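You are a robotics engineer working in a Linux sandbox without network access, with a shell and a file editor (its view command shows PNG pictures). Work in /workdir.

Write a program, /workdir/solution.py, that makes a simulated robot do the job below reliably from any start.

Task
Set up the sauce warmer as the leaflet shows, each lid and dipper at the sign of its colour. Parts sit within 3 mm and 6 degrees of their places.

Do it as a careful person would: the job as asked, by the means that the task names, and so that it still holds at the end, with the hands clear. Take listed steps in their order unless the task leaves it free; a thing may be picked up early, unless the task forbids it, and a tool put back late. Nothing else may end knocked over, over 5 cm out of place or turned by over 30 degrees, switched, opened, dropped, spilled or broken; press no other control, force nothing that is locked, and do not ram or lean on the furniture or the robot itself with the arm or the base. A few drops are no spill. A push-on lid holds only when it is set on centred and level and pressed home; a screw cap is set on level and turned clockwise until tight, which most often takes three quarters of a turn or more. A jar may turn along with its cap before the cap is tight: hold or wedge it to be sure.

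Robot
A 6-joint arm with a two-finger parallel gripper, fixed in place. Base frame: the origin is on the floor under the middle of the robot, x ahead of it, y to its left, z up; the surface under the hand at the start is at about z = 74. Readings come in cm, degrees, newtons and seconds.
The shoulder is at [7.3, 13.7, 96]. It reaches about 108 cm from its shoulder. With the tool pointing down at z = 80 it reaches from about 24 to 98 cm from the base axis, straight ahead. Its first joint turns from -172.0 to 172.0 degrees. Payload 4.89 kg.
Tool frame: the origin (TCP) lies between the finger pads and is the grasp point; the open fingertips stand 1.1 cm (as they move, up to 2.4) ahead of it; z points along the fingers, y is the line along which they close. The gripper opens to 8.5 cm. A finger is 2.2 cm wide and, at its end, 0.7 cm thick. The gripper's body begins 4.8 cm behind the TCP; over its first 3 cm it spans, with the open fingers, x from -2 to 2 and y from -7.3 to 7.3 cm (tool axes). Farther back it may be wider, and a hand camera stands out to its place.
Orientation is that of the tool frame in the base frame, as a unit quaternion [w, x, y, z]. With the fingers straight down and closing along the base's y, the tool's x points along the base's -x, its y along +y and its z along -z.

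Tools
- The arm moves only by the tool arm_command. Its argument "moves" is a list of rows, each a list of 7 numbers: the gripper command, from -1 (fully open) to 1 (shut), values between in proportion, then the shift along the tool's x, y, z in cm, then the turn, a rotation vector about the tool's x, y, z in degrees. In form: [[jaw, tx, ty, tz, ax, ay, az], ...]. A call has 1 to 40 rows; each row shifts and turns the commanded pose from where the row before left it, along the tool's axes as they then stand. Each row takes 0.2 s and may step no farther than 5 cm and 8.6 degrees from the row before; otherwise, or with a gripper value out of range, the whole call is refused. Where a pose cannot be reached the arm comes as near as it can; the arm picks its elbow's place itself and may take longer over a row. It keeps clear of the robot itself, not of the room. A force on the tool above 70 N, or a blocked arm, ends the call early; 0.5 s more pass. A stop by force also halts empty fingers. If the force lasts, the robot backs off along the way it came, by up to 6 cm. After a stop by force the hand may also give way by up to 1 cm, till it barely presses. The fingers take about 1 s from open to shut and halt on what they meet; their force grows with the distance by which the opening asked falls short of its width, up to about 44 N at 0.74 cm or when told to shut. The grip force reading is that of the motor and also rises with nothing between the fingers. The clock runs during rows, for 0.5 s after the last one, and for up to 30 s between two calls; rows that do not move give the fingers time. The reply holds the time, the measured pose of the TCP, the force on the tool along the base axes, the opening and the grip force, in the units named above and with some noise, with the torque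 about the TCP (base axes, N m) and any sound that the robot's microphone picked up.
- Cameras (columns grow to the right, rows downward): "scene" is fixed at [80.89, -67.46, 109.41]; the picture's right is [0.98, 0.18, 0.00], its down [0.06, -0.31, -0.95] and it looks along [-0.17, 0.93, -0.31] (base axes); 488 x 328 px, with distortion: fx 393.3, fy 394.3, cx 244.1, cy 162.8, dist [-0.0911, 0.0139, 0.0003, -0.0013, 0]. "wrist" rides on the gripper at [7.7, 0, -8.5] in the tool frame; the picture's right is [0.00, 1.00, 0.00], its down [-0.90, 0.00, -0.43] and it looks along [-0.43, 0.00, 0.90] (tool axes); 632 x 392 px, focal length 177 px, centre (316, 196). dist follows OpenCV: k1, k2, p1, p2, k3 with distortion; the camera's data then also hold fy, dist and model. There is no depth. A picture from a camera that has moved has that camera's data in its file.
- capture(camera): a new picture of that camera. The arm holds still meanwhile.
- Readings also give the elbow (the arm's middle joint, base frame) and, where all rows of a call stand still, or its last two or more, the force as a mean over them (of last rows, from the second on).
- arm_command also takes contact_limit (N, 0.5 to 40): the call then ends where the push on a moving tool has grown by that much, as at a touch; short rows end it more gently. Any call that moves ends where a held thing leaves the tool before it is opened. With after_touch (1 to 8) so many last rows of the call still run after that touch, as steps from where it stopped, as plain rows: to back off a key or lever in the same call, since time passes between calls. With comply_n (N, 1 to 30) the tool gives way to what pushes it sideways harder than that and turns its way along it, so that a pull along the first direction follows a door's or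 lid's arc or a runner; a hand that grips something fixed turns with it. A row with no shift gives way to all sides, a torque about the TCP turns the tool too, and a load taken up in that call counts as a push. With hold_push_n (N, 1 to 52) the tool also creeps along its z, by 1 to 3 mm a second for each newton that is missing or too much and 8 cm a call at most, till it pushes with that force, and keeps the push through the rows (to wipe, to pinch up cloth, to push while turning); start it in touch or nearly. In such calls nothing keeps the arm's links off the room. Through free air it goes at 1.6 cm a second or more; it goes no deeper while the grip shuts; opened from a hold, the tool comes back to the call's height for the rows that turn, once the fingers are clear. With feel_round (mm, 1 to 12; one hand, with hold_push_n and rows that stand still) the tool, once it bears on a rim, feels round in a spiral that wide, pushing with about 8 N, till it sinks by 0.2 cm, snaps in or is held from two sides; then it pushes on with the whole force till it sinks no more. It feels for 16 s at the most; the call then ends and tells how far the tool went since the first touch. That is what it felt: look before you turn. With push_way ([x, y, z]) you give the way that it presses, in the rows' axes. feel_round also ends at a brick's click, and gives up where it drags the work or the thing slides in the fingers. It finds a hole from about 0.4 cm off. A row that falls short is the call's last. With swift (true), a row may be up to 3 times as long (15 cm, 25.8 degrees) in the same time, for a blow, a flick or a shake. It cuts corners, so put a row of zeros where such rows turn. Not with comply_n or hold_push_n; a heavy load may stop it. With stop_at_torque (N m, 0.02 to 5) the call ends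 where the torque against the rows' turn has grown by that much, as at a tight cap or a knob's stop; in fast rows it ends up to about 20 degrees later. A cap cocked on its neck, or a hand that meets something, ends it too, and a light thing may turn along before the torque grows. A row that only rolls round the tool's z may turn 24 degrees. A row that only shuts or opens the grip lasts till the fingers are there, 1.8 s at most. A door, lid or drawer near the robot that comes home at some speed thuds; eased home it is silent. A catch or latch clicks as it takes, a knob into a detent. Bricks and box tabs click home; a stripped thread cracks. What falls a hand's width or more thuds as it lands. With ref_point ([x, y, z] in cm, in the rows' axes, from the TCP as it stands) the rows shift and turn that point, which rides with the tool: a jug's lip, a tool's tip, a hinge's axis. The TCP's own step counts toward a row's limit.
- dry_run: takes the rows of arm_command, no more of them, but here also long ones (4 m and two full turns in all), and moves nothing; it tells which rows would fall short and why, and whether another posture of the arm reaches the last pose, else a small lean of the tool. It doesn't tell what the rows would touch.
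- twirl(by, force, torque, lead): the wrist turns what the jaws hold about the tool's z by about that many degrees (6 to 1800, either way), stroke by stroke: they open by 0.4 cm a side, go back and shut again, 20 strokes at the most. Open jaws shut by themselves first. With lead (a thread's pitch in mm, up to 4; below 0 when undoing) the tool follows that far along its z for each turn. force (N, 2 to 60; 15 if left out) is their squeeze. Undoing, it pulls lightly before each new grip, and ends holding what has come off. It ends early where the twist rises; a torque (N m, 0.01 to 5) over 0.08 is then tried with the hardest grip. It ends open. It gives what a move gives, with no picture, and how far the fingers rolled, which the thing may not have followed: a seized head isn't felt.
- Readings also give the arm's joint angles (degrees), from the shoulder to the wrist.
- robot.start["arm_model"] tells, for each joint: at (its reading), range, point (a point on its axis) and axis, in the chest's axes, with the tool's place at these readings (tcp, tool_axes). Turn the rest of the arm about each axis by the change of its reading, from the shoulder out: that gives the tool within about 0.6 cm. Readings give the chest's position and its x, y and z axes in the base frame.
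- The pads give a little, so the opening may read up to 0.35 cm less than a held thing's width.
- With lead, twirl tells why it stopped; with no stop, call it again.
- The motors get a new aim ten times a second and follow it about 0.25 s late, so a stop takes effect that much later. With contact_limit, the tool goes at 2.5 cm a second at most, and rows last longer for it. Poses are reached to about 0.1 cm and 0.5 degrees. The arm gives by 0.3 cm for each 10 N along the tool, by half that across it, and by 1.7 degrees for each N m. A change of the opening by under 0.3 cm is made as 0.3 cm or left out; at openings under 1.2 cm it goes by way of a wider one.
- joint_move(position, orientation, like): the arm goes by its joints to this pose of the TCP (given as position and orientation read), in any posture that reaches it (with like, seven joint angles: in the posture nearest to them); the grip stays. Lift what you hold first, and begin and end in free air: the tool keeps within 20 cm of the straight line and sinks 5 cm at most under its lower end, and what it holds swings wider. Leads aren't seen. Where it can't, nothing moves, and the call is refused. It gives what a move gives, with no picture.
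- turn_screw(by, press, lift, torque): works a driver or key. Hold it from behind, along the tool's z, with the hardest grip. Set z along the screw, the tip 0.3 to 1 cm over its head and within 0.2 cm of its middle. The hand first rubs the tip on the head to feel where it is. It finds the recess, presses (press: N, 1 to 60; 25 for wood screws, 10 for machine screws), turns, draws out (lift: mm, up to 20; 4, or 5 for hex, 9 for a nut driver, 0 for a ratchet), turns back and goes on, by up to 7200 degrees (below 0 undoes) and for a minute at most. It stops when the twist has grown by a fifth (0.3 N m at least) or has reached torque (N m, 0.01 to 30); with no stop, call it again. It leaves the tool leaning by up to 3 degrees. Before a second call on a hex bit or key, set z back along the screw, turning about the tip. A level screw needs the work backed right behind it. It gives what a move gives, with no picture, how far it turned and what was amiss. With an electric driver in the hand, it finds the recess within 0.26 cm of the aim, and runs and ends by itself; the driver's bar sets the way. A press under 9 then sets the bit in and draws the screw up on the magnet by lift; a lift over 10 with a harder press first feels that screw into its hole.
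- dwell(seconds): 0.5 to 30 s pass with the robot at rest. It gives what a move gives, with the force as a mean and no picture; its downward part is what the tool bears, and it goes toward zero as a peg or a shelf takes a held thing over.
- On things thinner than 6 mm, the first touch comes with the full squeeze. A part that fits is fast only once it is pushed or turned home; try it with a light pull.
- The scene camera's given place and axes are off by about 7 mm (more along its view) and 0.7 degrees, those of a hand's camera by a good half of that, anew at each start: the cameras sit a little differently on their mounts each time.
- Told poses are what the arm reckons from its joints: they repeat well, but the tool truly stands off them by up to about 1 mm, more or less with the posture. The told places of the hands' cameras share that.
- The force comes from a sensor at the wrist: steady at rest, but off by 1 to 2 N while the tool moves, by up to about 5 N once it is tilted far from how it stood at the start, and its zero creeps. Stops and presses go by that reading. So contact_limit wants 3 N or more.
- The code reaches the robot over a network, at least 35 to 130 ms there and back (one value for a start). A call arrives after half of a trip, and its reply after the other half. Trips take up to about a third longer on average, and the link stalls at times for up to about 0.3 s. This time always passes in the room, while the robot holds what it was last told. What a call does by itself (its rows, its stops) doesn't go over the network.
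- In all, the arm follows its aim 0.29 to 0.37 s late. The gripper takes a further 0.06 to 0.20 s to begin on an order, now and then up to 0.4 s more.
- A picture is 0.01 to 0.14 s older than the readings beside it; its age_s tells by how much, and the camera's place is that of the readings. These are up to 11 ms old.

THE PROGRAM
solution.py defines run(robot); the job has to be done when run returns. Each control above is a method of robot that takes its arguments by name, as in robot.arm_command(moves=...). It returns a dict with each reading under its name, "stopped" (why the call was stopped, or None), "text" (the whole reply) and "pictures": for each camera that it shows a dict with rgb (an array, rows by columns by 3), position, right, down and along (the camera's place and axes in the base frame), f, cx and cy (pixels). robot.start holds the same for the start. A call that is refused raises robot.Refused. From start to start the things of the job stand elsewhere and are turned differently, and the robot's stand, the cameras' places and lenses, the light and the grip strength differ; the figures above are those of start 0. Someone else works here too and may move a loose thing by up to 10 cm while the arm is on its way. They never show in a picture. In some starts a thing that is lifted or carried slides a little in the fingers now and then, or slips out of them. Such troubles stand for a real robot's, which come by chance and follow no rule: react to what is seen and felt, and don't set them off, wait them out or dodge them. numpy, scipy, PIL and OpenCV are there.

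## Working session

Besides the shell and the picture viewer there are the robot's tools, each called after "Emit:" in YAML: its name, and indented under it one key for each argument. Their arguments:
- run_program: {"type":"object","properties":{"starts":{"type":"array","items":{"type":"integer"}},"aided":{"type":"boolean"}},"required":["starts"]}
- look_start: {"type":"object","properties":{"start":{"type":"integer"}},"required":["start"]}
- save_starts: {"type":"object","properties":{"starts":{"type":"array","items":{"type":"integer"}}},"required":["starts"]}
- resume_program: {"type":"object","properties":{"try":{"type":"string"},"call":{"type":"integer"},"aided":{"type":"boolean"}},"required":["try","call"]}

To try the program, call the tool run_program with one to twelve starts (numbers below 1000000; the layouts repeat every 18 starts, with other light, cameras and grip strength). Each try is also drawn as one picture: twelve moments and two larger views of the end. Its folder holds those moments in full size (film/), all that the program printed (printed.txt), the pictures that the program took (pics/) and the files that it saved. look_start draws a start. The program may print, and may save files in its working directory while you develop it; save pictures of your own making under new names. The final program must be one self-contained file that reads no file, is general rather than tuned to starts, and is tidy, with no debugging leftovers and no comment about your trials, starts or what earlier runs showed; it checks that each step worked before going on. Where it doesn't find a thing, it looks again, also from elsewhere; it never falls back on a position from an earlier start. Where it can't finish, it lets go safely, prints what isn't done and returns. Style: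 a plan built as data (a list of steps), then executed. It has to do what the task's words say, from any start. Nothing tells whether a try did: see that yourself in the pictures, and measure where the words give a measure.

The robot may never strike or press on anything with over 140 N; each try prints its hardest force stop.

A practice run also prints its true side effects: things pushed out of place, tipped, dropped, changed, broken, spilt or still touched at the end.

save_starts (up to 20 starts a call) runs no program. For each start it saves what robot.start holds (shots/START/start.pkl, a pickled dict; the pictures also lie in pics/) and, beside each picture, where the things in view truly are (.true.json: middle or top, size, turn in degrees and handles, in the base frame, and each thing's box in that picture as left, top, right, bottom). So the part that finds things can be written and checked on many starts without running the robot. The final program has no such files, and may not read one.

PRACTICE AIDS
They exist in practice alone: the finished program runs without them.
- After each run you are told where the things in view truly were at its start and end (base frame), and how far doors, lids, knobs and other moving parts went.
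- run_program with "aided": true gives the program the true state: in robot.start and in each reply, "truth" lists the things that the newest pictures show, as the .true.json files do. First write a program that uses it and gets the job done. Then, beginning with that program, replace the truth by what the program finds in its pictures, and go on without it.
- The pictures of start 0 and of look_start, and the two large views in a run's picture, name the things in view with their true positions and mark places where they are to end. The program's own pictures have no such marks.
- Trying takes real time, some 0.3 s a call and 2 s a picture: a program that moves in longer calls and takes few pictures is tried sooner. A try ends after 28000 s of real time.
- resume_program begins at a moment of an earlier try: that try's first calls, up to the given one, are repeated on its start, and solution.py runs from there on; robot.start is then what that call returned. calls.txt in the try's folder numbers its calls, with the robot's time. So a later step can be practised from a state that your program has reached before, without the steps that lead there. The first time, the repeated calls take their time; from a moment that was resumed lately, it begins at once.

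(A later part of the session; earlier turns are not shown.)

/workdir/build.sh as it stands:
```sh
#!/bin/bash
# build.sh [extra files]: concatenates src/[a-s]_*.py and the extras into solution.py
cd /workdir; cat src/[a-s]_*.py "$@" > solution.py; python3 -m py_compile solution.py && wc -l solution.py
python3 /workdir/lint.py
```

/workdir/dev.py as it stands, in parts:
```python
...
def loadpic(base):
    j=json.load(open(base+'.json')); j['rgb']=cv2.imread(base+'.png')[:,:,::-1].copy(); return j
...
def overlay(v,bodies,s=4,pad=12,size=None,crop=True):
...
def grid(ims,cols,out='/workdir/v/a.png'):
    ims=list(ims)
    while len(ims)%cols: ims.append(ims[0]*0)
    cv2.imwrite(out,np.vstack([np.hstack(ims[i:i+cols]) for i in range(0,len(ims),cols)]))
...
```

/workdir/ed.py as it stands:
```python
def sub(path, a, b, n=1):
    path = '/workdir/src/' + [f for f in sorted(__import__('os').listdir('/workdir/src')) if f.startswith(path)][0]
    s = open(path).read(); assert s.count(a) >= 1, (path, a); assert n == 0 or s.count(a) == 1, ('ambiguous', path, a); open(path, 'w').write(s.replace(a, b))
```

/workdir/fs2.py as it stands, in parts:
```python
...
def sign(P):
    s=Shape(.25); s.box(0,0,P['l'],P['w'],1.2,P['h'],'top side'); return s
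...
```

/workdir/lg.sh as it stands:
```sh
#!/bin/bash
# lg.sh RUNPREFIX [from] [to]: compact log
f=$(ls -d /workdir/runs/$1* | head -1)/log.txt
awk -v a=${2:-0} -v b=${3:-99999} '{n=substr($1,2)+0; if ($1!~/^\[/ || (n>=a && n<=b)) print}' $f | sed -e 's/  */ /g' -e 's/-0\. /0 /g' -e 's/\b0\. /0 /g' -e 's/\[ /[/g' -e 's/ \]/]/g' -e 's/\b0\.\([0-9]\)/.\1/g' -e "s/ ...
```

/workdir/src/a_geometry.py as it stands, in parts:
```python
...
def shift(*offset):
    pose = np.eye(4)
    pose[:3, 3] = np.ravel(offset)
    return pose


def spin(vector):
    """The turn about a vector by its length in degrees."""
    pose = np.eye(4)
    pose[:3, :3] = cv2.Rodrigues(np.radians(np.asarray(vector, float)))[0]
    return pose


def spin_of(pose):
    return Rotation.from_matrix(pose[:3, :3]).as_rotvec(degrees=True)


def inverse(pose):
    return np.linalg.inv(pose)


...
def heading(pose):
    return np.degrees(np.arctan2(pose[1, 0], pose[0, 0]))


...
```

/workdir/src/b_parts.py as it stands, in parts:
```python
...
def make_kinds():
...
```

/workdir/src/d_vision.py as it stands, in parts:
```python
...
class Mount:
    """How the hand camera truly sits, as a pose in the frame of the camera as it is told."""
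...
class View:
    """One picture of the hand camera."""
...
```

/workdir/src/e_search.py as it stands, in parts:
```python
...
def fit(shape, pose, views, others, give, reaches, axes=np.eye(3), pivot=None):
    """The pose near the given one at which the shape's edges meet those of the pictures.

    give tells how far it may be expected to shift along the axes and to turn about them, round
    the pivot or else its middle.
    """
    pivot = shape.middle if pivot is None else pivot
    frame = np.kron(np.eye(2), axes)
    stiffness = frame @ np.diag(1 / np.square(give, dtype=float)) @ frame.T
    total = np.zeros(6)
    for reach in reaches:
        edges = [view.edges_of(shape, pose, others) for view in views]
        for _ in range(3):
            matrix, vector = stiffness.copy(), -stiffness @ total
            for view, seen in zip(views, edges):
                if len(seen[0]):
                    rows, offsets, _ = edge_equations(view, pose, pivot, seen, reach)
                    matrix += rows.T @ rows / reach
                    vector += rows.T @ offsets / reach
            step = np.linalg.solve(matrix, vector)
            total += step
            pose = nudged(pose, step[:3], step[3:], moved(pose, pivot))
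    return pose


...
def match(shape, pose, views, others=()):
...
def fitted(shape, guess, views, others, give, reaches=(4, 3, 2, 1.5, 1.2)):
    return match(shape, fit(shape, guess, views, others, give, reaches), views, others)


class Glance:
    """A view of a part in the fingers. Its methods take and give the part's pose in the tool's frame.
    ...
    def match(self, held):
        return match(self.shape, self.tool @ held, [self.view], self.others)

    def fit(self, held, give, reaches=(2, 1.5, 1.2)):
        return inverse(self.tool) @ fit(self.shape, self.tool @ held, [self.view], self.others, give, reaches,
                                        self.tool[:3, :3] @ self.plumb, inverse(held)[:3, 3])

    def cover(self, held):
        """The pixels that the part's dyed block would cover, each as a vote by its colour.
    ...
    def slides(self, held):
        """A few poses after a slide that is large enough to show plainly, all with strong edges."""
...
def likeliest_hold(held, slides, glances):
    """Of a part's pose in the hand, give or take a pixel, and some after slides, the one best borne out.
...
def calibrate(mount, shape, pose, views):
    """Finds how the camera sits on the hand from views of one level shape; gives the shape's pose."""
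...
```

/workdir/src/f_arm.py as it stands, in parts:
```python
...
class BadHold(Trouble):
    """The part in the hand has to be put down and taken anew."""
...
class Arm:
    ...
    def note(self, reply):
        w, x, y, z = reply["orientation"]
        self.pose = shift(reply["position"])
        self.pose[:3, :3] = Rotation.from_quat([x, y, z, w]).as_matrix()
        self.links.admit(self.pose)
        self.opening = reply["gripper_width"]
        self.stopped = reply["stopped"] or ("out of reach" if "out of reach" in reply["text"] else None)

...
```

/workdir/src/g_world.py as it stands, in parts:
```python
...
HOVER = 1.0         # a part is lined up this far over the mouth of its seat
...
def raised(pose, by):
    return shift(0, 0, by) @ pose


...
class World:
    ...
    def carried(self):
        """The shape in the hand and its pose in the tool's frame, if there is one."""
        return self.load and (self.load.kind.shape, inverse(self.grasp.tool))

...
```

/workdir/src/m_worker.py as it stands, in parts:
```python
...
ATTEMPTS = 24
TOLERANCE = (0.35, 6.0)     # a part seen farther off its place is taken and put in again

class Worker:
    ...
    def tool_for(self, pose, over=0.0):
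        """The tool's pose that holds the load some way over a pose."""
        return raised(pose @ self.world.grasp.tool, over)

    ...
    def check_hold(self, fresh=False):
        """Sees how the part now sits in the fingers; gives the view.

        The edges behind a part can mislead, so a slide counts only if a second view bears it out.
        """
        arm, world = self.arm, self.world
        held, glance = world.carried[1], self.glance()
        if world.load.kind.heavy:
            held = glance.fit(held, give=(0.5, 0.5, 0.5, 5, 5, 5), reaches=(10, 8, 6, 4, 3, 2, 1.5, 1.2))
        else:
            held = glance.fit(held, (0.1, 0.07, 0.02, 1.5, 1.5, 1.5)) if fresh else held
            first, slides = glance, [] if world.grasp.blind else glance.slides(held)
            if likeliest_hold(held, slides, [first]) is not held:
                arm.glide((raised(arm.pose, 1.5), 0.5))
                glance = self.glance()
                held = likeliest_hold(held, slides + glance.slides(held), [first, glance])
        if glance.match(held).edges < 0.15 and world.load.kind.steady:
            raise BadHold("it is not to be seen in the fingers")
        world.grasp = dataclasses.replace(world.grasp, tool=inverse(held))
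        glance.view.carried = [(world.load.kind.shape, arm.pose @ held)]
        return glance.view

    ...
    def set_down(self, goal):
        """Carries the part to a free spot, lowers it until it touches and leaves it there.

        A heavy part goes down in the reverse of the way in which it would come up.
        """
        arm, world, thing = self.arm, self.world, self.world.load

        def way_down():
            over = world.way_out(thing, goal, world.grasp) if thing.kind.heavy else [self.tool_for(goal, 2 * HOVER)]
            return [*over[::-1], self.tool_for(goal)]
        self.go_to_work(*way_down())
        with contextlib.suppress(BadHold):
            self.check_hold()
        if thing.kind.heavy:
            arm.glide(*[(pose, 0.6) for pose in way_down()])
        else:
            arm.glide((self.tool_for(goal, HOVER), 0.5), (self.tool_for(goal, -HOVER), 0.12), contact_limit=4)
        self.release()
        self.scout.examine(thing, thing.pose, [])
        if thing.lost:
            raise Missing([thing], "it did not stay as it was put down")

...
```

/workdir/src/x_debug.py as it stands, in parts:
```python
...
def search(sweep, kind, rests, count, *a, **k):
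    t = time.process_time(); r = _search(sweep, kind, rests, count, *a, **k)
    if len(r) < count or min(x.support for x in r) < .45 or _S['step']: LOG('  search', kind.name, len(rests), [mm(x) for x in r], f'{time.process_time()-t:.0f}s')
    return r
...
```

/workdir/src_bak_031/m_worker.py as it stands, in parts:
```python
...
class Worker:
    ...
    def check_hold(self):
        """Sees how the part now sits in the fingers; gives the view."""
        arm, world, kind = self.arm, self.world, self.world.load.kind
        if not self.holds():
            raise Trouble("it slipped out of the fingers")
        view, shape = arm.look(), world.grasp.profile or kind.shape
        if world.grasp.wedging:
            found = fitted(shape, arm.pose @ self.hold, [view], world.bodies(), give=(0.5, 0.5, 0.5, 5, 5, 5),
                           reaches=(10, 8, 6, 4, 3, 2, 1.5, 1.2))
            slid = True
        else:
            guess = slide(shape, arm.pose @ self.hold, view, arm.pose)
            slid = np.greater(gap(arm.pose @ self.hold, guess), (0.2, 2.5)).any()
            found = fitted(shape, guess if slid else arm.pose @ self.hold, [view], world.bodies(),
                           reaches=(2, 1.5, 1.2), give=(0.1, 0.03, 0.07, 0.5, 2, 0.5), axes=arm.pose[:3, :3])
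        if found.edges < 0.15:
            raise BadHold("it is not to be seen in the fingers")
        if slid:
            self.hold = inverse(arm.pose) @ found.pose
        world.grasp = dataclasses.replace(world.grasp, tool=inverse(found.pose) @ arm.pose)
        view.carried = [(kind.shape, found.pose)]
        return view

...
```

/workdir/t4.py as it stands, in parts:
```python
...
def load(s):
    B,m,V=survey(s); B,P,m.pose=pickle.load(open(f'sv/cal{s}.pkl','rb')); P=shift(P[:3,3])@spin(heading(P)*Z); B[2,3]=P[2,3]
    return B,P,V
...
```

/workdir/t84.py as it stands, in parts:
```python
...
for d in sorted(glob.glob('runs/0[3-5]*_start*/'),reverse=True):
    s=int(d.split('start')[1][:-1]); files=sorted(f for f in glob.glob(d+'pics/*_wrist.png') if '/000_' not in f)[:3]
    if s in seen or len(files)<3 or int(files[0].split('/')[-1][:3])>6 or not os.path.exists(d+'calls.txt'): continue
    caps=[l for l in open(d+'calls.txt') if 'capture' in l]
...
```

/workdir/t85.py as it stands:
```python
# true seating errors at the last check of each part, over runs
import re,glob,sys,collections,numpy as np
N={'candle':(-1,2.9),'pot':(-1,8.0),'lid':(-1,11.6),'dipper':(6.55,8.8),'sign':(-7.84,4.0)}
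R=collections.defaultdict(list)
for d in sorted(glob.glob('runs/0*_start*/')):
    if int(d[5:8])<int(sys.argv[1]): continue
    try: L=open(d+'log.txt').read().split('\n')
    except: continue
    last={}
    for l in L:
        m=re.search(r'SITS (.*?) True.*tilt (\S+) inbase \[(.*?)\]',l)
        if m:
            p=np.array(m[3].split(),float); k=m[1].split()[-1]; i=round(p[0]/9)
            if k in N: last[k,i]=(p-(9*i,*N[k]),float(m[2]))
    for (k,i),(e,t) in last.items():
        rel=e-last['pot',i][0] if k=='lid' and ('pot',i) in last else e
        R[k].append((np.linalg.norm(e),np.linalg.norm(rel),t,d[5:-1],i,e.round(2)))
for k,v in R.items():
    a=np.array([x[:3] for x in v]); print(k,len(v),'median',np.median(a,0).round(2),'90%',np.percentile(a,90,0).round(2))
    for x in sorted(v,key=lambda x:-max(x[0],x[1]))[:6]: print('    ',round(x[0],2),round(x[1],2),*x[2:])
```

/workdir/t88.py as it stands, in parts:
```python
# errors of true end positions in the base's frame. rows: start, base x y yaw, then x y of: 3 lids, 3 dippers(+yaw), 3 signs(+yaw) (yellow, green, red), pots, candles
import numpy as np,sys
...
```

```bash
cd /workdir; cat > t89.py <<'E'
# offline replay of holds in a clean run
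from dev import *
d='runs/056_start56/'; st=pickle.load(open('shots/56/start.pkl','rb')); kinds=make_kinds(); m=Mount()
w,x,y,z=st['orientation']; T=shift(st['position']); T[:3,:3]=Rotation.from_quat([x,y,z,w]).as_matrix()
C=inverse(T)@View(st['pictures']['wrist'],8.5,m).told
f=sorted(glob.glob(d+'pics/*_wrist.png'),key=lambda f:int(f.split('/')[-1].split('_')[0]))[1:]
caps=[int(l.split()[0]) for l in open(d+'calls.txt') if 'capture' in l]
def V(n,op):
    v=View(loadpic(f[caps.index(n)][:-4]),op,m); v.tool=v.told@inverse(C); return v
B=calibrate(m,kinds['base'].shape,shift(61.6,30.1,75.1)@spin(-55*Z),[V(n,8.5) for n in caps if n<=51][::-1][:14]); print('base',B[:3,3],heading(B))
sh=kinds['green dipper'].shape; O=[(kinds['base'].shape,B)]
v=V(327,2.4); P=max([fitted(sh,shift(79.8,2.6,75.1)@spin(a*Z),[v],[],(.3,.3,.1,.5,.5,5)) for a in (-151,)],key=lambda f:f.support); print('rest',P.pose[:3,3],P.edges)
v=V(331,1.2); P0=P.pose.copy(); tool0=raised(v.tool,-4); held=inverse(tool0)@P0; held[1,3]=np.sign(held[1,3])*1.5; print('held',held[:3,3],spin_of(held))
g=Glance(sh,v,v.tool,O); held=g.fit(held,(0.1,0.07,0.02,1.5,1.5,1.5)); print(331,held[:3,3],g.match(held).edges); ims=[overlay(v,[(sh,v.tool@held)],pad=25,size=(300,480))]
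def show(s,G): sl=s@inverse(held); print('   slide',sl[:3,3],spin_of(sl).round(1),[(round(g.match(s).edges,2),round(g.match(s).shown,2),round(g.cover(s).sum())) for g in G])
for n in (334,336):
    v=V(n,1.2); g=Glance(sh,v,v.tool,O); S=g.slides(held); r=likeliest_hold(held,S,[g]); print(n,'foot in base',(inverse(B)@v.tool@held)[:3,3],'still' if r is held else 'slid')
    for s in [held]+S: show(s,[g])
    ims.append(overlay(v,[(sh,v.tool@held)],pad=25,size=(300,480)))
v=V(338,1.2); h=Glance(sh,v,v.tool,O); S2=h.slides(held); r=likeliest_hold(held,S+S2,[g,h]); print(338,'still' if r is held else 'slid',(inverse(B)@v.tool@held)[:3,3])
for s in [held]+S+S2+[r]: show(s,[g,h])
ims+=[overlay(v,[(sh,v.tool@held)],pad=25,size=(300,480)),overlay(v,[(sh,v.tool@r)],pad=25,size=(300,480))]
print('after release tool in base',(inverse(B)@V(344,2.4).tool@shift(0,0,6)@held)[:3,3],'yellow',(inverse(B)@V(323,2.4).tool@shift(0,0,6)@held)[:3,3])
grid(ims,5)
E
python3 t89.py
```

```text
base [61.57 30.14 75.28] -55.21035525250732
rest [79.86  2.7  75.07] 0.5249260269360562
held [-0.13  1.5  13.32] [179.7    0.02   0.03]
331 [-0.1   1.52 13.32] 0.64054867959159
334 foot in base [-0.12  6.74  4.83] slid
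   slide [-0. -0. -0.] [-0.  0.  0.] [(np.float64(0.34), 0.26, 297)]
   slide [-0.12 -0.01  0.48] [ 0.7  0.3 -0.1] [(np.float64(0.45), 0.25, 376)]
   slide [ 0.06 -0.01 -0.57] [0.1 2.6 0.2] [(np.float64(0.42), 0.29, 114)]
   slide [0.13 0.   1.66] [-0.2 -3.1  0.1] [(np.float64(0.45), 0.24, 421)]
   slide [ 0.06 -0.02  1.61] [ 0.4 -9.6  0.1] [(np.float64(0.2), 0.18, 539)]
336 foot in base [-0.14  6.71  6.28] slid
   slide [-0. -0. -0.] [-0.  0.  0.] [(np.float64(0.38), 0.26, 313)]
   slide [-0.06 -0.01  0.4 ] [ 0.6  0.3 -0. ] [(np.float64(0.49), 0.25, 380)]
   slide [ 0.13 -0.    1.66] [-0.3 -3.1 -0. ] [(np.float64(0.44), 0.25, 392)]
   slide [-0.05  0.    1.39] [-0.1 -1.6  0.1] [(np.float64(0.43), 0.25, 439)]
338 slid [0.31 6.4  4.49]
   slide [-0. -0. -0.] [-0.  0.  0.] [(np.float64(0.38), 0.26, 313), (np.float64(0.43), 0.26, 292)]
   slide [-0.06 -0.01  0.4 ] [ 0.6  0.3 -0. ] [(np.float64(0.49), 0.25, 380), (np.float64(0.47), 0.25, 357)]
   slide [ 0.13 -0.    1.66] [-0.3 -3.1 -0. ] [(np.float64(0.44), 0.25, 392), (np.float64(0.5), 0.25, 443)]
   slide [-0.05  0.    1.39] [-0.1 -1.6  0.1] [(np.float64(0.43), 0.25, 439), (np.float64(0.51), 0.25, 457)]
   slide [-0.01  0.    0.34] [0.1 0.6 0.2] [(np.float64(0.41), 0.26, 379), (np.float64(0.52), 0.26, 353)]
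   slide [ 0.    0.01 -0.06] [0.1 1.7 0.2] [(np.float64(0.46), 0.27, 277), (np.float64(0.54), 0.27, 251)]
   slide [-0.16  0.   -0.85] [0.1 4.2 0.3] [(np.float64(0.41), 0.28, -135), (np.float64(0.45), 0.28, -174)]
   slide [ 0.07 -0.02  1.8 ] [  0.4 -14.6   0. ] [(np.float64(0.1), 0.1, 517), (np.float64(0.14), 0.1, 560)]
   slide [-0.05  0.    1.39] [-0.1 -1.6  0.1] [(np.float64(0.43), 0.25, 439), (np.float64(0.51), 0.25, 457)]
after release tool in base [0.29 6.42 3.21] yellow [-9.03  6.38  1.57]
```

View /workdir/v/a.png

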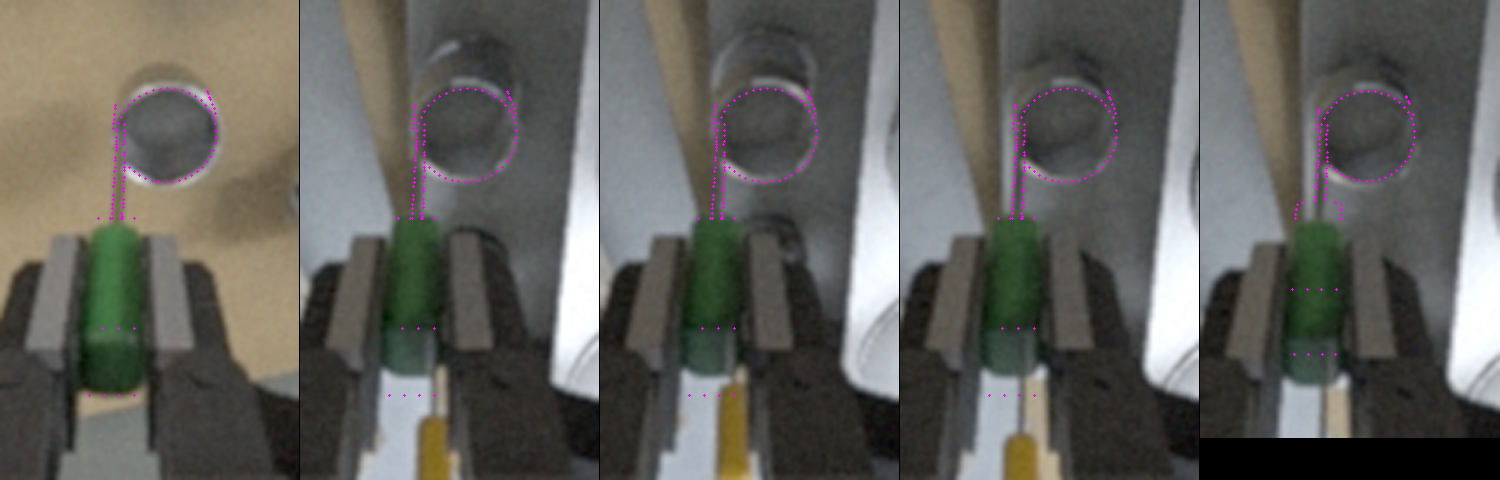

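```bash
cd /workdir; python3 - <<'E'
from ed import sub
sub('m_','''TOLERANCE = (0.35, 6.0)''','''LONG_SLIDE = 0.7    # the camera misjudges longer slides by as much as a seat is deep
TOLERANCE = (0.35, 6.0)''')
sub('m_','''        arm, world = self.arm, self.world
        held, glance = world.carried[1], self.glance()
        if world.load.kind.heavy:
''','''        arm, world, kind = self.arm, self.world, self.world.load.kind
        held, glance = world.carried[1], self.glance()
        if kind.heavy:
''')
sub('m_','''        if glance.match(held).edges < 0.15 and world.load.kind.steady:
            raise BadHold("it is not to be seen in the fingers")
        world.grasp = dataclasses.replace(world.grasp, tool=inverse(held))
        glance.view.carried = [(world.load.kind.shape, arm.pose @ held)]
''','''        if glance.match(held).edges < 0.15 and kind.steady:
            raise BadHold("it is not to be seen in the fingers")
        sunk = (arm.pose @ (world.carried[1] - held))[2, 3]
        world.grasp = dataclasses.replace(world.grasp, tool=inverse(held))
        if sunk > LONG_SLIDE and kind.steady and not (kind.heavy or world.grasp.makeshift):
            raise BadHold("it has slid far in the fingers")
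        glance.view.carried = [(kind.shape, arm.pose @ held)]
''')
sub('m_','''(self.tool_for(goal, -HOVER), 0.12), contact_limit=4)''','''(self.tool_for(goal, -1.7 * HOVER), 0.12), contact_limit=4)''')
E
./build.sh src/x_debug.py; for f in runs/05[24]_start*/log.txt; do grep -h "SLID" $f | python3 -c "
import sys,re
for l in sys.stdin:
    m=re.search(r'\[([^\]]*)\] \[',l[l.index('SLID'):]); v=[float(x) for x in m[1].split()]
    if abs(v[2])>.55: print('$f'[5:16],l.strip()[:130])
"; done
```

```text
2528 solution.py
long lines: []
052_start39 [530]   SLID w5.20 e0.54 c1.0 s0.2 [-0.98  0.   -0.98] [ -0.1 -17.    0.1] | true [ 0.04  0.68 -0.59] tilt 1
054_start46 [258]   SLID w8.19 e0.51 c1.0 s0.5 [0.04 0.01 0.67] [0.3 2.9 0.1] | true [ 0.61 -0.    0.41] tilt 0
054_start50 [318]   SLID w1.20 e0.51 c1.0 s0.4 [ 1.12 -0.29  2.14] [ 1.2  1.5 -0.2] | true [-0.09 -0.16 -0.82] tilt 1
054_start52 [346]   SLID w1.58 e0.70 c1.0 s0.3 [-0.33 -0.03  0.6 ] [ 0.1 -1.4  0.2] | true [-0.06 -0.01 -0.03] tilt 2
054_start52 [369]   SLID w1.19 e0.70 c1.0 s0.3 [ 0.02 -0.05  0.73] [0.1 0.1 0.1] | true [ 0.04 -0.02  0.11] tilt 0
```

Emit:
run_program:
  starts: [63,64,65,66,67,68,69,70]
  aided: true

```text
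start 63: the program ran to its end; ended at 1044 s after 507 calls; force stops 0; side effects: none; picture: runs/058_start63/film.png
truly, at the start (base frame, cm): warmer base middle [63.8, 27.9, 77.0], turned -45.0 degrees; warming candle middle [43.2, 16.4, 76.1], turned 130.0 degrees; sauce pot middle [17.3, 42.8, 77.6], turned -55.0 degrees; yellow knob lid middle [93.1, -2.8, 76.6], turned -92.0 degrees; yellow dipper middle [100.7, 20.9, 75.7], turned -42.0 degrees; yellow dhal sign middle [70.9, -6.0, 77.2], turned -45.0 degrees; warming candle middle [48.3, 22.3, 76.1], turned -48.0 degrees; sauce pot middle [31.8, 50.8, 77.6], turned -45.0 degrees; green knob lid middle [101.0, 8.1, 76.2], turned 101.0 degrees; green dipper middle [78.9, 0.5, 82.0], turned -17.0 degrees; green chutney sign middle [74.8, -2.2, 77.2], turned -45.0 degrees; warming candle middle [66.1, -9.5, 75.7], turned -25.0 degrees; sauce pot middle [44.8, 63.2, 77.4], turned -78.0 degrees; red knob lid middle [81.5, -15.2, 76.6], turned 8.0 degrees; red dipper middle [83.8, 9.7, 82.0], turned 8.0 degrees; red sambal sign middle [64.5, 0.3, 77.2], turned -45.0 degrees
truly, at the end (base frame, cm): warmer base middle [63.8, 27.9, 77.0], turned -45.0 degrees; sauce pot middle [56.8, 33.5, 83.0], turned -76.0 degrees; yellow knob lid middle [56.8, 33.5, 86.6], turned -62.0 degrees; yellow dipper middle [62.1, 38.9, 83.8], turned -45.0 degrees; yellow dhal sign middle [51.9, 28.8, 79.0], turned 135.0 degrees; sauce pot middle [63.2, 27.3, 83.0], turned -68.0 degrees; green knob lid middle [63.2, 27.3, 86.6], turned 115.0 degrees; green dipper middle [68.5, 32.6, 83.8], turned -44.0 degrees; green chutney sign middle [58.3, 22.4, 79.0], turned -45.0 degrees; sauce pot middle [69.4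, 20.9, 83.0], turned -109.0 degrees; red knob lid middle [69.4, 20.9, 86.6], turned 38.0 degrees; red dipper middle [74.8, 26.3, 83.8], turned -44.0 degrees; red sambal sign middle [64.7, 16.0, 79.0], turned -45.0 degrees; end panel middle [53.2, 37.1, 81.4], turned -45.0 degrees; end panel middle [73.0, 17.3, 81.4], turned -45.0 degrees; pot rack middle [63.1, 27.2, 85.0], turned -45.0 degrees
the warmer is set up

start 64: the program ran to its end; ended at 911 s after 449 calls; force stops 0; side effects: none; picture: runs/058_start64/film.png
truly, at the start (base frame, cm): warmer base middle [45.5, -23.5, 77.0], turned -90.0 degrees; warming candle middle [31.7, -23.4, 76.1], turned -169.0 degrees; sauce pot middle [26.4, 17.0, 77.6], turned 127.0 degrees; yellow knob lid middle [42.3, -64.2, 76.6], turned 163.0 degrees; yellow dipper middle [55.8, -48.7, 82.0], turned 25.0 degrees; yellow dhal sign middle [26.5, -52.5, 77.2], turned -90.0 degrees; warming candle middle [20.9, -7.3, 75.8], turned 125.0 degrees; sauce pot middle [39.5, 17.0, 77.6], turned 51.0 degrees; green knob lid middle [56.6, -58.8, 76.5], turned -164.0 degrees; green dipper middle [36.3, -50.0, 82.0], turned 51.0 degrees; green chutney sign middle [32.0, -52.5, 77.2], turned -90.0 degrees; warming candle middle [30.9, -13.3, 76.1], turned -96.0 degrees; sauce pot middle [52.8, 19.1, 77.6], turned 100.0 degrees; red knob lid middle [22.3, -63.3, 76.6], turned 150.0 degrees; red dipper middle [45.4, -52.5, 82.0], turned -90.0 degrees; red sambal sign middle [26.5, -43.5, 77.2], turned -90.0 degrees
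truly, at the end (base frame, cm): warmer base middle [45.5, -23.5, 77.0], turned -90.0 degrees; warming candle middle [44.5, -14.5, 77.9], turned -137.0 degrees; sauce pot middle [44.6, -32.5, 83.0], turned 69.0 degrees; yellow knob lid middle [44.4, -14.5, 86.6], turned -167.0 degrees; yellow dipper middle [52.1, -14.4, 83.8], turned -90.0 degrees; yellow dhal sign middle [37.7, -14.5, 79.0], turned -90.0 degrees; warming candle middle [44.6, -32.5, 77.9], turned 164.0 degrees; sauce pot middle [44.4, -14.4, 83.0], turned 19.0 degrees; green knob lid middle [44.5, -23.6, 86.6], turned -164.0 degrees; green dipper middle [52.1, -23.5, 83.8], turned -90.0 degrees; green chutney sign middle [37.7, -23.5, 79.0], turned -90.0 degrees; warming candle middle [44.6, -23.5, 77.9], turned -81.0 degrees; sauce pot middle [44.5, -23.6, 83.0], turned 44.0 degrees; red knob lid middle [44.6, -32.6, 86.6], turned 179.0 degrees; red dipper middle [52.1, -32.5, 83.8], turned -91.0 degrees; red sambal sign middle [37.7, -32.5, 79.0], turned 90.0 degrees
the warmer is set up

start 65: the program ran to its end; ended at 941 s after 488 calls; force stops 0; side effects: none; picture: runs/058_start65/film.png
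truly, at the start (base frame, cm): warmer base middle [58.5, 18.6, 77.0], turned -44.0 degrees; warming candle middle [34.1, 16.6, 76.1], turned 169.0 degrees; sauce pot middle [18.1, 32.8, 77.6], turned -44.0 degrees; yellow knob lid middle [81.7, -13.1, 76.6], turned -44.0 degrees; yellow dipper middle [84.2, 3.4, 82.0], turned -44.0 degrees; yellow dhal sign middle [66.0, -15.3, 77.2], turned -44.0 degrees; warming candle middle [38.7, 10.9, 76.1], turned 34.0 degrees; sauce pot middle [27.8, 42.2, 77.6], turned 10.0 degrees; green knob lid middle [92.4, -1.5, 76.6], turned 125.0 degrees; green dipper middle [74.1, -6.9, 82.0], turned -44.0 degrees; green chutney sign middle [69.8, -11.3, 77.2], turned -44.0 degrees; warming candle middle [53.5, -11.1, 75.7], turned -42.0 degrees; sauce pot middle [32.7, 57.0, 77.3], turned -76.0 degrees; red knob lid middle [77.6, -26.0, 76.4], turned -69.0 degrees; red dipper middle [79.0, -0.9, 82.0], turned 54.0 degrees; red sambal sign middle [59.6, -9.0, 77.2], turned -44.0 degrees
truly, at the end (base frame, cm): warmer base middle [58.5, 18.6, 77.0], turned -44.0 degrees; warming candle middle [51.3, 24.1, 77.9], turned 171.0 degrees; sauce pot middle [51.5, 24.1, 83.0], turned -37.0 degrees; yellow knob lid middle [51.5, 24.1, 86.6], turned -15.0 degrees; yellow dipper middle [56.6, 29.5, 83.8], turned -43.0 degrees; yellow dhal sign middle [46.6, 19.3, 79.0], turned 136.0 degrees; warming candle middle [57.8, 17.8, 77.9], turned 50.0 degrees; sauce pot middle [58.0, 18.0, 83.0], turned -29.0 degrees; green knob lid middle [58.0, 18.1, 86.6], turned 140.0 degrees; green dipper middle [63.0, 23.3, 83.8], turned -43.0 degrees; green chutney sign middle [53.0, 13.0, 79.0], turned -44.0 degrees; warming candle middle [64.3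, 11.6, 77.9], turned -13.0 degrees; sauce pot middle [64.3, 11.7, 83.0], turned -132.0 degrees; red knob lid middle [64.3, 11.7, 86.6], turned -35.0 degrees; red dipper middle [69.4, 17.0, 83.8], turned -44.0 degrees; red sambal sign middle [59.5, 6.7, 79.0], turned -44.0 degrees
the warmer is set up

start 66: the program ran to its end; ended at 872 s after 445 calls; force stops 0; side effects: none; picture: runs/058_start66/film.png
truly, at the start (base frame, cm): warmer base middle [57.3, 34.9, 77.0], turned -44.0 degrees; warming candle middle [33.5, 23.5, 75.7], turned -166.0 degrees; sauce pot middle [15.9, 48.5, 77.6], turned 70.0 degrees; yellow knob lid middle [80.5, 3.2, 76.6], turned -44.0 degrees; yellow dipper middle [81.2, 22.7, 82.0], turned 58.0 degrees; yellow dhal sign middle [64.8, 1.1, 77.2], turned -44.0 degrees; warming candle middle [36.8, 33.2, 76.1], turned 112.0 degrees; sauce pot middle [24.9, 57.3, 77.6], turned -44.0 degrees; green knob lid middle [90.4, 9.1, 76.6], turned -49.0 degrees; green dipper middle [72.9, 9.4, 82.0], turned -44.0 degrees; green chutney sign middle [68.6, 5.0, 77.2], turned -44.0 degrees; warming candle middle [50.3, 9.4, 76.1], turned 43.0 degrees; sauce pot middle [33.0, 67.3, 77.6], turned 62.0 degrees; red knob lid middle [71.4, -7.9, 76.6], turned -99.0 degrees; red dipper middle [77.9, 14.6, 82.0], turned -44.0 degrees; red sambal sign middle [58.3, 7.4, 77.2], turned -44.0 degrees
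truly, at the end (base frame, cm): warmer base middle [57.3, 34.9, 77.0], turned -44.0 degrees; warming candle middle [62.9, 27.9, 77.9], turned -134.0 degrees; sauce pot middle [50.1, 40.5, 83.0], turned 42.0 degrees; yellow knob lid middle [50.1, 40.5, 86.6], turned -14.0 degrees; yellow dipper middle [55.3, 45.9, 83.8], turned -44.0 degrees; yellow dhal sign middle [45.4, 35.6, 79.0], turned -44.0 degrees; warming candle middle [50.2, 40.4, 77.9], turned 97.0 degrees; sauce pot middle [63.1, 27.9, 83.0], turned -64.0 degrees; green knob lid middle [56.4, 34.4, 86.6], turned -20.0 degrees; green dipper middle [61.8, 39.6, 83.8], turned -44.0 degrees; green chutney sign middle [51.8, 29.3, 79.0], turned -44.0 degrees; warming candle middle [56.6, 34.2, 77.9], turned 72.0 degrees; sauce pot middle [56.4, 34.4, 83.0], turned 21.0 degrees; red knob lid middle [63.0, 27.9, 86.6], turned -71.0 degrees; red dipper middle [68.3, 33.3, 83.8], turned -44.0 degrees; red sambal sign middle [58.2, 23.1, 79.0], turned -44.0 degrees
yellow dipper: it has slid far in the fingers
the warmer is set up

start 67: the program ran to its end; ended at 813 s after 427 calls; force stops 0; side effects: none; picture: runs/058_start67/film.png
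truly, at the start (base frame, cm): warmer base middle [59.4, 19.1, 77.0], turned -45.0 degrees; warming candle middle [36.6, 15.0, 76.1], turned 172.0 degrees; sauce pot middle [14.5, 34.4, 77.6], turned 98.0 degrees; yellow knob lid middle [82.2, -12.9, 76.6], turned -45.0 degrees; yellow dipper middle [87.2, 3.7, 82.0], turned -157.0 degrees; yellow dhal sign middle [66.5, -14.8, 77.2], turned -45.0 degrees; warming candle middle [61.9, -18.7, 75.7], turned -63.0 degrees; sauce pot middle [21.8, 43.1, 77.6], turned 136.0 degrees; green knob lid middle [94.5, -7.3, 76.6], turned 173.0 degrees; green dipper middle [74.7, -6.6, 82.0], turned -45.0 degrees; green chutney sign middle [70.4, -11.0, 77.2], turned -45.0 degrees; warming candle middle [42.1, 5.8, 76.1], turned 32.0 degrees; sauce pot middle [33.4, 53.0, 77.6], turned -61.0 degrees; red knob lid middle [74.1, -21.1, 76.6], turned -45.0 degrees; red dipper middle [79.4, 2.9, 82.0], turned 125.0 degrees; red sambal sign middle [60.1, -8.5, 77.2], turned -45.0 degrees
truly, at the end (base frame, cm): warmer base middle [59.4, 19.1, 77.0], turned -45.0 degrees; warming candle middle [58.7, 18.4, 77.9], turned 172.0 degrees; sauce pot middle [58.6, 18.3, 83.0], turned 53.0 degrees; yellow knob lid middle [52.3, 24.6, 86.6], turned -16.0 degrees; yellow dipper middle [57.7, 30.1, 83.8], turned -45.0 degrees; yellow dhal sign middle [47.5, 20.0, 79.0], turned 135.0 degrees; warming candle middle [65.0, 12.0, 77.9], turned -30.0 degrees; sauce pot middle [65.0, 11.9, 83.0], turned 91.0 degrees; green knob lid middle [58.6, 18.3, 86.6], turned -171.0 degrees; green dipper middle [64.1, 23.8, 83.8], turned -44.0 degrees; green chutney sign middle [53.9, 13.6, 79.0], turned -45.0 degrees; warming candle middle [52.4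, 24.7, 77.9], turned 65.0 degrees; sauce pot middle [52.3, 24.6, 83.0], turned -83.0 degrees; red knob lid middle [65.0, 11.8, 86.6], turned -14.0 degrees; red dipper middle [70.4, 17.5, 83.8], turned -45.0 degrees; red sambal sign middle [60.2, 7.2, 79.0], turned -45.0 degrees
the warmer is set up

start 68: the program ran to its end; ended at 974 s after 485 calls; force stops 0; side effects: none; picture: runs/058_start68/film.png
truly, at the start (base frame, cm): warmer base middle [70.5, 23.0, 77.0], turned 139.0 degrees; warming candle middle [56.2, 16.2, 76.1], turned -132.0 degrees; sauce pot middle [32.3, 34.9, 77.6], turned -46.0 degrees; yellow knob lid middle [94.4, -13.2, 76.6], turned -46.0 degrees; yellow dipper middle [99.3, 4.8, 82.0], turned -149.0 degrees; yellow dhal sign middle [78.5, -14.8, 77.2], turned -46.0 degrees; warming candle middle [55.2, 1.3, 75.7], turned 67.0 degrees; sauce pot middle [39.0, 42.9, 77.6], turned 147.0 degrees; green knob lid middle [108.5, -4.9, 76.6], turned -105.0 degrees; green dipper middle [87.0, -6.7, 82.0], turned -46.0 degrees; green chutney sign middle [82.5, -11.0, 77.2], turned -46.0 degrees; warming candle middle [69.7, -0.1, 76.1], turned 114.0 degrees; sauce pot middle [48.6, 52.3, 77.6], turned -38.0 degrees; red knob lid middle [86.0, -21.1, 76.6], turned -46.0 degrees; red dipper middle [92.2, -1.7, 82.0], turned -46.0 degrees; red sambal sign middle [72.3, -8.3, 77.2], turned -46.0 degrees
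truly, at the end (base frame, cm): warmer base middle [70.5, 23.0, 77.0], turned 139.0 degrees; sauce pot middle [71.1, 23.8, 83.0], turned -56.0 degrees; yellow knob lid middle [78.0, 18.0, 86.6], turned -25.0 degrees; yellow dipper middle [73.0, 12.1, 83.8], turned 140.0 degrees; yellow dhal sign middle [82.4, 23.1, 79.0], turned -41.0 degrees; sauce pot middle [64.3, 29.8, 83.0], turned 120.0 degrees; green knob lid middle [71.1, 23.8, 86.6], turned -76.0 degrees; green dipper middle [66.1, 18.0, 83.8], turned 139.0 degrees; green chutney sign middle [75.6, 28.9, 79.0], turned -41.0 degrees; warming candle middle [71.2, 23.7, 77.9], turned 135.0 degrees; sauce pot middle [78.0, 18.0, 83.0], turned -44.0 degrees; red knob lid middle [64.3, 29.8, 86.6], turned -7.0 degrees; red dipper middle [59.4, 23.9, 83.8], turned 139.0 degrees; red sambal sign middle [68.8, 34.8, 79.0], turned -40.0 degrees; end panel middle [81.8, 14.6, 81.4], turned -41.0 degrees; end panel middle [60.6, 32.9, 81.4], turned -41.0 degrees
red dipper: it has slid far in the fingers
the warmer is set up

start 69: the program ran to its end; ended at 811 s after 443 calls; force stops 0; side effects: none; picture: runs/058_start69/film.png
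truly, at the start (base frame, cm): warmer base middle [57.2, 21.7, 77.0], turned -44.0 degrees; warming candle middle [34.4, 14.5, 76.1], turned 137.0 degrees; sauce pot middle [13.0, 38.0, 77.6], turned -94.0 degrees; yellow knob lid middle [80.4, -10.0, 76.6], turned -44.0 degrees; yellow dipper middle [82.8, 6.5, 82.0], turned -44.0 degrees; yellow dhal sign middle [64.6, -12.1, 77.2], turned -44.0 degrees; warming candle middle [35.5, 23.2, 76.1], turned -147.0 degrees; sauce pot middle [20.1, 48.8, 77.3], turned 43.0 degrees; green knob lid middle [91.7, 1.6, 76.6], turned -134.0 degrees; green dipper middle [72.8, -3.8, 82.0], turned -44.0 degrees; green chutney sign middle [68.5, -8.2, 77.2], turned -44.0 degrees; warming candle middle [47.9, 6.6, 76.1], turned -51.0 degrees; sauce pot middle [30.1, 55.6, 77.6], turned 55.0 degrees; red knob lid middle [72.3, -18.3, 76.6], turned -44.0 degrees; red dipper middle [77.8, 1.4, 82.0], turned -44.0 degrees; red sambal sign middle [58.2, -5.8, 77.2], turned -44.0 degrees
truly, at the end (base frame, cm): warmer base middle [57.2, 21.7, 77.0], turned -44.0 degrees; warming candle middle [56.4, 21.0, 77.9], turned 138.0 degrees; sauce pot middle [50.1, 27.4, 83.0], turned -120.0 degrees; yellow knob lid middle [50.0, 27.4, 86.6], turned -14.0 degrees; yellow dipper middle [55.3, 32.7, 83.8], turned -44.0 degrees; yellow dhal sign middle [45.3, 22.4, 79.0], turned -44.0 degrees; warming candle middle [62.9, 14.6, 77.9], turned -162.0 degrees; sauce pot middle [62.8, 14.8, 83.0], turned -22.0 degrees; green knob lid middle [56.4, 21.0, 86.6], turned -119.0 degrees; green dipper middle [61.7, 26.4, 83.8], turned -45.0 degrees; green chutney sign middle [51.7, 16.1, 79.0], turned -44.0 degrees; warming candle middle [50.1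, 27.3, 77.9], turned -35.0 degrees; sauce pot middle [56.5, 21.0, 83.0], turned 13.0 degrees; red knob lid middle [62.8, 14.9, 86.6], turned -13.0 degrees; red dipper middle [68.1, 20.1, 83.8], turned -44.0 degrees; red sambal sign middle [58.1, 9.9, 79.0], turned -45.0 degrees
the warmer is set up

start 70: the program ran to its end; ended at 1258 s after 613 calls; force stops 0; side effects: none; picture: runs/058_start70/film.png
truly, at the start (base frame, cm): warmer base middle [38.5, 45.5, 77.0], turned 0.0 degrees; warming candle middle [42.2, 31.1, 76.1], turned 174.0 degrees; sauce pot middle [-5.3, 22.2, 77.6], turned -47.0 degrees; yellow knob lid middle [83.1, 38.7, 76.5], turned -134.0 degrees; yellow dipper middle [69.0, 55.0, 82.0], turned 76.0 degrees; yellow dhal sign middle [67.5, 26.5, 77.2], turned 0.0 degrees; warming candle middle [23.2, 28.4, 76.1], turned -18.0 degrees; sauce pot middle [-0.3, 39.0, 77.6], turned 0.0 degrees; green knob lid middle [79.5, 52.4, 76.6], turned 69.0 degrees; green dipper middle [67.5, 38.1, 82.0], turned 0.0 degrees; green chutney sign middle [67.5, 32.0, 77.2], turned 0.0 degrees; warming candle middle [41.7, 20.5, 75.7], turned -137.0 degrees; sauce pot middle [1.1, 50.9, 77.6], turned -86.0 degrees; red knob lid middle [82.1, 22.1, 76.6], turned 159.0 degrees; red dipper middle [63.6, 45.9, 82.0], turned -140.0 degrees; red sambal sign middle [58.5, 26.5, 77.2], turned 0.0 degrees
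truly, at the end (base frame, cm): warmer base middle [38.5, 45.5, 77.0], turned 0.0 degrees; warming candle middle [38.5, 44.4, 77.9], turned -169.0 degrees; sauce pot middle [47.5, 44.5, 83.0], turned -99.0 degrees; yellow knob lid middle [29.5, 44.5, 86.6], turned -120.0 degrees; yellow dipper middle [29.5, 52.1, 83.8], turned 0.0 degrees; yellow dhal sign middle [29.5, 37.7, 79.0], turned 0.0 degrees; warming candle middle [29.5, 44.5, 77.9], turned -19.0 degrees; sauce pot middle [38.4, 44.4, 83.0], turned -47.0 degrees; green knob lid middle [38.3, 44.4, 86.6], turned 80.0 degrees; green dipper middle [38.6, 52.0, 83.8], turned 0.0 degrees; green chutney sign middle [38.6, 37.7, 79.0], turned 0.0 degrees; warming candle middle [47.5, 44.6, 77.9], turned -104.0 degrees; sauce pot middle [29.4, 44.5, 83.0], turned -113.0 degrees; red knob lid middle [47.6, 44.5, 86.6], turned -171.0 degrees; red dipper middle [47.6, 52.1, 83.8], turned 0.0 degrees; red sambal sign middle [47.6, 37.7, 79.0], turned 0.0 degrees
left candle: the fingers did not close on it as they should
yellow sign: the arm was stopped on its way: stopped in row 11: the held thing left the tool; the commanded pose is now the measured one
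yellow sign: the fingers did not close on it as they should
the warmer is set up
```

```bash
cd /workdir; python3 t85.py 58 | cut -c1-90; ./lg.sh 058_start70 | grep -v " hold \|refit\|DRY\|search\|cands\|SITS.*True\|home \|feel_round\|no slide" | grep -B2 -A4 "TROUBLE" | cut -c1-165; for s in 66 68; do ./lg.sh 058_start$s | grep -A3 "TROUBLE" | cut -c1-150; done
```

```text
candle 24 median [0.09 0.09 0.  ] 90% [0.12 0.12 0.  ]
     0.15 0.15 0.0 058_start66 1 [-0.1  -0.11  0.  ]
     0.13 0.13 0.0 058_start63 1 [ 0.12 -0.06  0.  ]
     0.13 0.13 0.0 058_start68 1 [-0.06  0.11  0.  ]
     0.11 0.11 0.0 058_start64 1 [0.   0.11 0.  ]
     0.11 0.11 0.0 058_start70 1 [0.   0.11 0.  ]
     0.11 0.11 0.0 058_start63 0 [0.07 0.08 0.  ]
pot 24 median [0.11 0.11 0.  ] 90% [0.17 0.17 0.  ]
     0.23 0.23 0.0 058_start65 0 [0.06 0.22 0.  ]
     0.18 0.18 0.0 058_start69 1 [-0.18 -0.04  0.  ]
     0.18 0.18 0.0 058_start68 1 [ 0.13 -0.12  0.  ]
     0.17 0.17 0.0 058_start67 1 [ 0.05 -0.16  0.  ]
     0.16 0.16 0.0 058_start66 0 [-0.16  0.01  0.  ]
     0.16 0.16 0.0 058_start65 -1 [0.15 0.05 0.  ]
lid 24 median [0.12 0.07 0.  ] 90% [0.24 0.1  0.  ]
     0.3 0.14 0.0 058_start66 0 [-0.3   0.01  0.  ]
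     0.29 0.1 0.0 058_start65 0 [-0.01  0.29  0.  ]
     0.25 0.11 0.0 058_start69 1 [-0.24  0.05  0.  ]
     0.24 0.09 0.0 058_start67 1 [ 0.12 -0.21  0.  ]
     0.22 0.1 0.0 058_start70 0 [-0.2 -0.1  0. ]
     0.17 0.01 0.0 058_start68 1 [ 0.13 -0.11  0.  ]
dipper 24 median [0.08 0.08 0.  ] 90% [0.13 0.13 0.  ]
     0.14 0.14 0.0 058_start65 1 [-0.05 -0.13  0.  ]
     0.13 0.13 0.0 058_start68 0 [0.07 0.11 0.  ]
     0.13 0.13 0.0 058_start63 1 [-0.09  0.09  0.  ]
     0.12 0.12 0.0 058_start67 1 [-0.08  0.09  0.  ]
     0.12 0.12 0.0 058_start69 1 [-0.09 -0.08  0.  ]
     0.11 0.11 0.0 058_start64 -1 [-0.09  0.07  0.  ]
sign 24 median [0.06 0.06 0.  ] 90% [0.11 0.11 0.  ]
     0.14 0.14 0.0 058_start66 1 [-0.14 -0.01  0.  ]
     0.11 0.11 0.0 058_start69 1 [-0.11  0.03  0.  ]
     0.11 0.11 0.0 058_start70 0 [0.1  0.04 0.  ]
     0.1 0.1 0.0 058_start70 1 [0.1  0.03 0.  ]
     0.09 0.09 0.0 058_start63 -1 [-0.06  0.07  0.  ]
     0.09 0.09 0.0 058_start67 -1 [-0.06  0.07  0.  ]
[52] board [38.49 39.12 75.25] -.0 mount [-.55 .18 .02] [-.07 -.15 -.05] base [38.52 45.63 75.25] [0 0 0.]
[52] left candle: pick at [3.8 -7.9 1.1] tilt 0 cost 1.1 w4.38 lean 0/0 clr 1.5/.9 hid .0
[60] TROUBLE the fingers did not close on it as they should [3.7 -7.9 9.6]
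[81] examine candle True e0.56 c1.0 s2.5 [.04 -.08 -.03] [-23.1 -176.2 -4.5] | true [-.02 -.12 -.31] tilt 0
[81] found again candle [3.8 -7.9 1.] -> [-.8 -13.3 1.2] tilt 5
[81] left candle: pick at [-15.2 -10.6 1.1] tilt 0 cost 1.1 w4.38 lean 0/0 clr 1.6/.9 hid .0
[98] middle candle: pick at [-.8 -13.3 1.2] tilt 5 cost 1.2 w4.38 lean 5/0 clr 1.4/.9 hid .0
--
[400] yellow sign: pick at [29. -12.5 2.1] tilt 0 cost 2.7 w5.2 lean 12/12 clr 1.3/.7 hid .0
[410] CMD {} stopped in row 11: the held thing left the tool| []
[410] TROUBLE the arm was stopped on its way: stopped in row 11: the held thing left the tool
[433] examine yellow sign True e0.74 c1.0 s1.8 [-.08 1.53 1.] [-135.2 -11.8 -3.6] | true [-.06 -.12 .01] tilt 90
[433] found again yellow sign [5. -5.4 9.] -> [12.6 -10.2 -.1] tilt 89
[455] yellow sign: pick at [12.6 -10.2 -.1] tilt 89 cost 7.3 w4.38 lean 2/0 clr .2/1.0 hid .1
[479] examine yellow sign True e0.73 c1.0 s2.0 [-.02 -.12 .01] [-3.2 .8 -5.1] | true [-.02 -.16 -.18] tilt 90
[479] yellow sign: pick at [-39. 12. .2] tilt 87 cost 7.0 w5.2 lean 27/60 clr .5/1.7 hid .0
[486] CMD {} stopped in row 2: the held thing left the tool| []
[488] TROUBLE the fingers did not close on it as they should [-35.2 10.8 7.8]
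[509] examine yellow sign True e0.74 c1.0 s2.0 [.01 -.18 .05] [-2.5 -.1 -2.6] | true [.04 -.2 -.1] tilt 90
[509] found again yellow sign [-38.9 12.1 .3] -> [-39.2 11.8 .1] tilt 89
[509] yellow sign: pick at [-39.2 11.8 .1] tilt 89 cost 6.9 w5.2 lean 41/48 clr .5/2.0 hid .0
[523] SLID w5.20 e0.77 c1.0 s0.4 [-.15 -.1 -.03] [.9 -1. -.4] | true [-.02 -.05 -.19] tilt 1
[284] TROUBLE it has slid far in the fingers [24.4 14.1 18.6]
[287] hold w1.19 e0.57 c1.0 s0.3 [0 0 0.] [0 0 -0.] | true [.02 .08 -.07] tilt 0
[299] search yellow dipper 20 ['e0.64 c1.0 s1.0'] 1s
[299] cands ['e0.65 c1.0 s1.0 [9. -10. 6.9] t0', 'e0.64 c1.0 s1.0 [9. -10.1 6.9] t0', 'e0.64 c1.0 s1.0 [9. -10.1 6.9] t0']
[362] TROUBLE it has slid far in the fingers [28.9 7.7 18.6]
[365] hold w1.19 e0.65 c1.0 s0.3 [0 0 0.] [0 0 -0.] | true [-.1 -.08 .1] tilt 1
[377] search red dipper 20 ['e0.71 c1.0 s1.0'] 1s
[377] cands ['e0.72 c1.0 s1.0 [.1 -10. 6.9] t0', 'e0.71 c1.0 s1.0 [.1 -10. 7.] t0']
```

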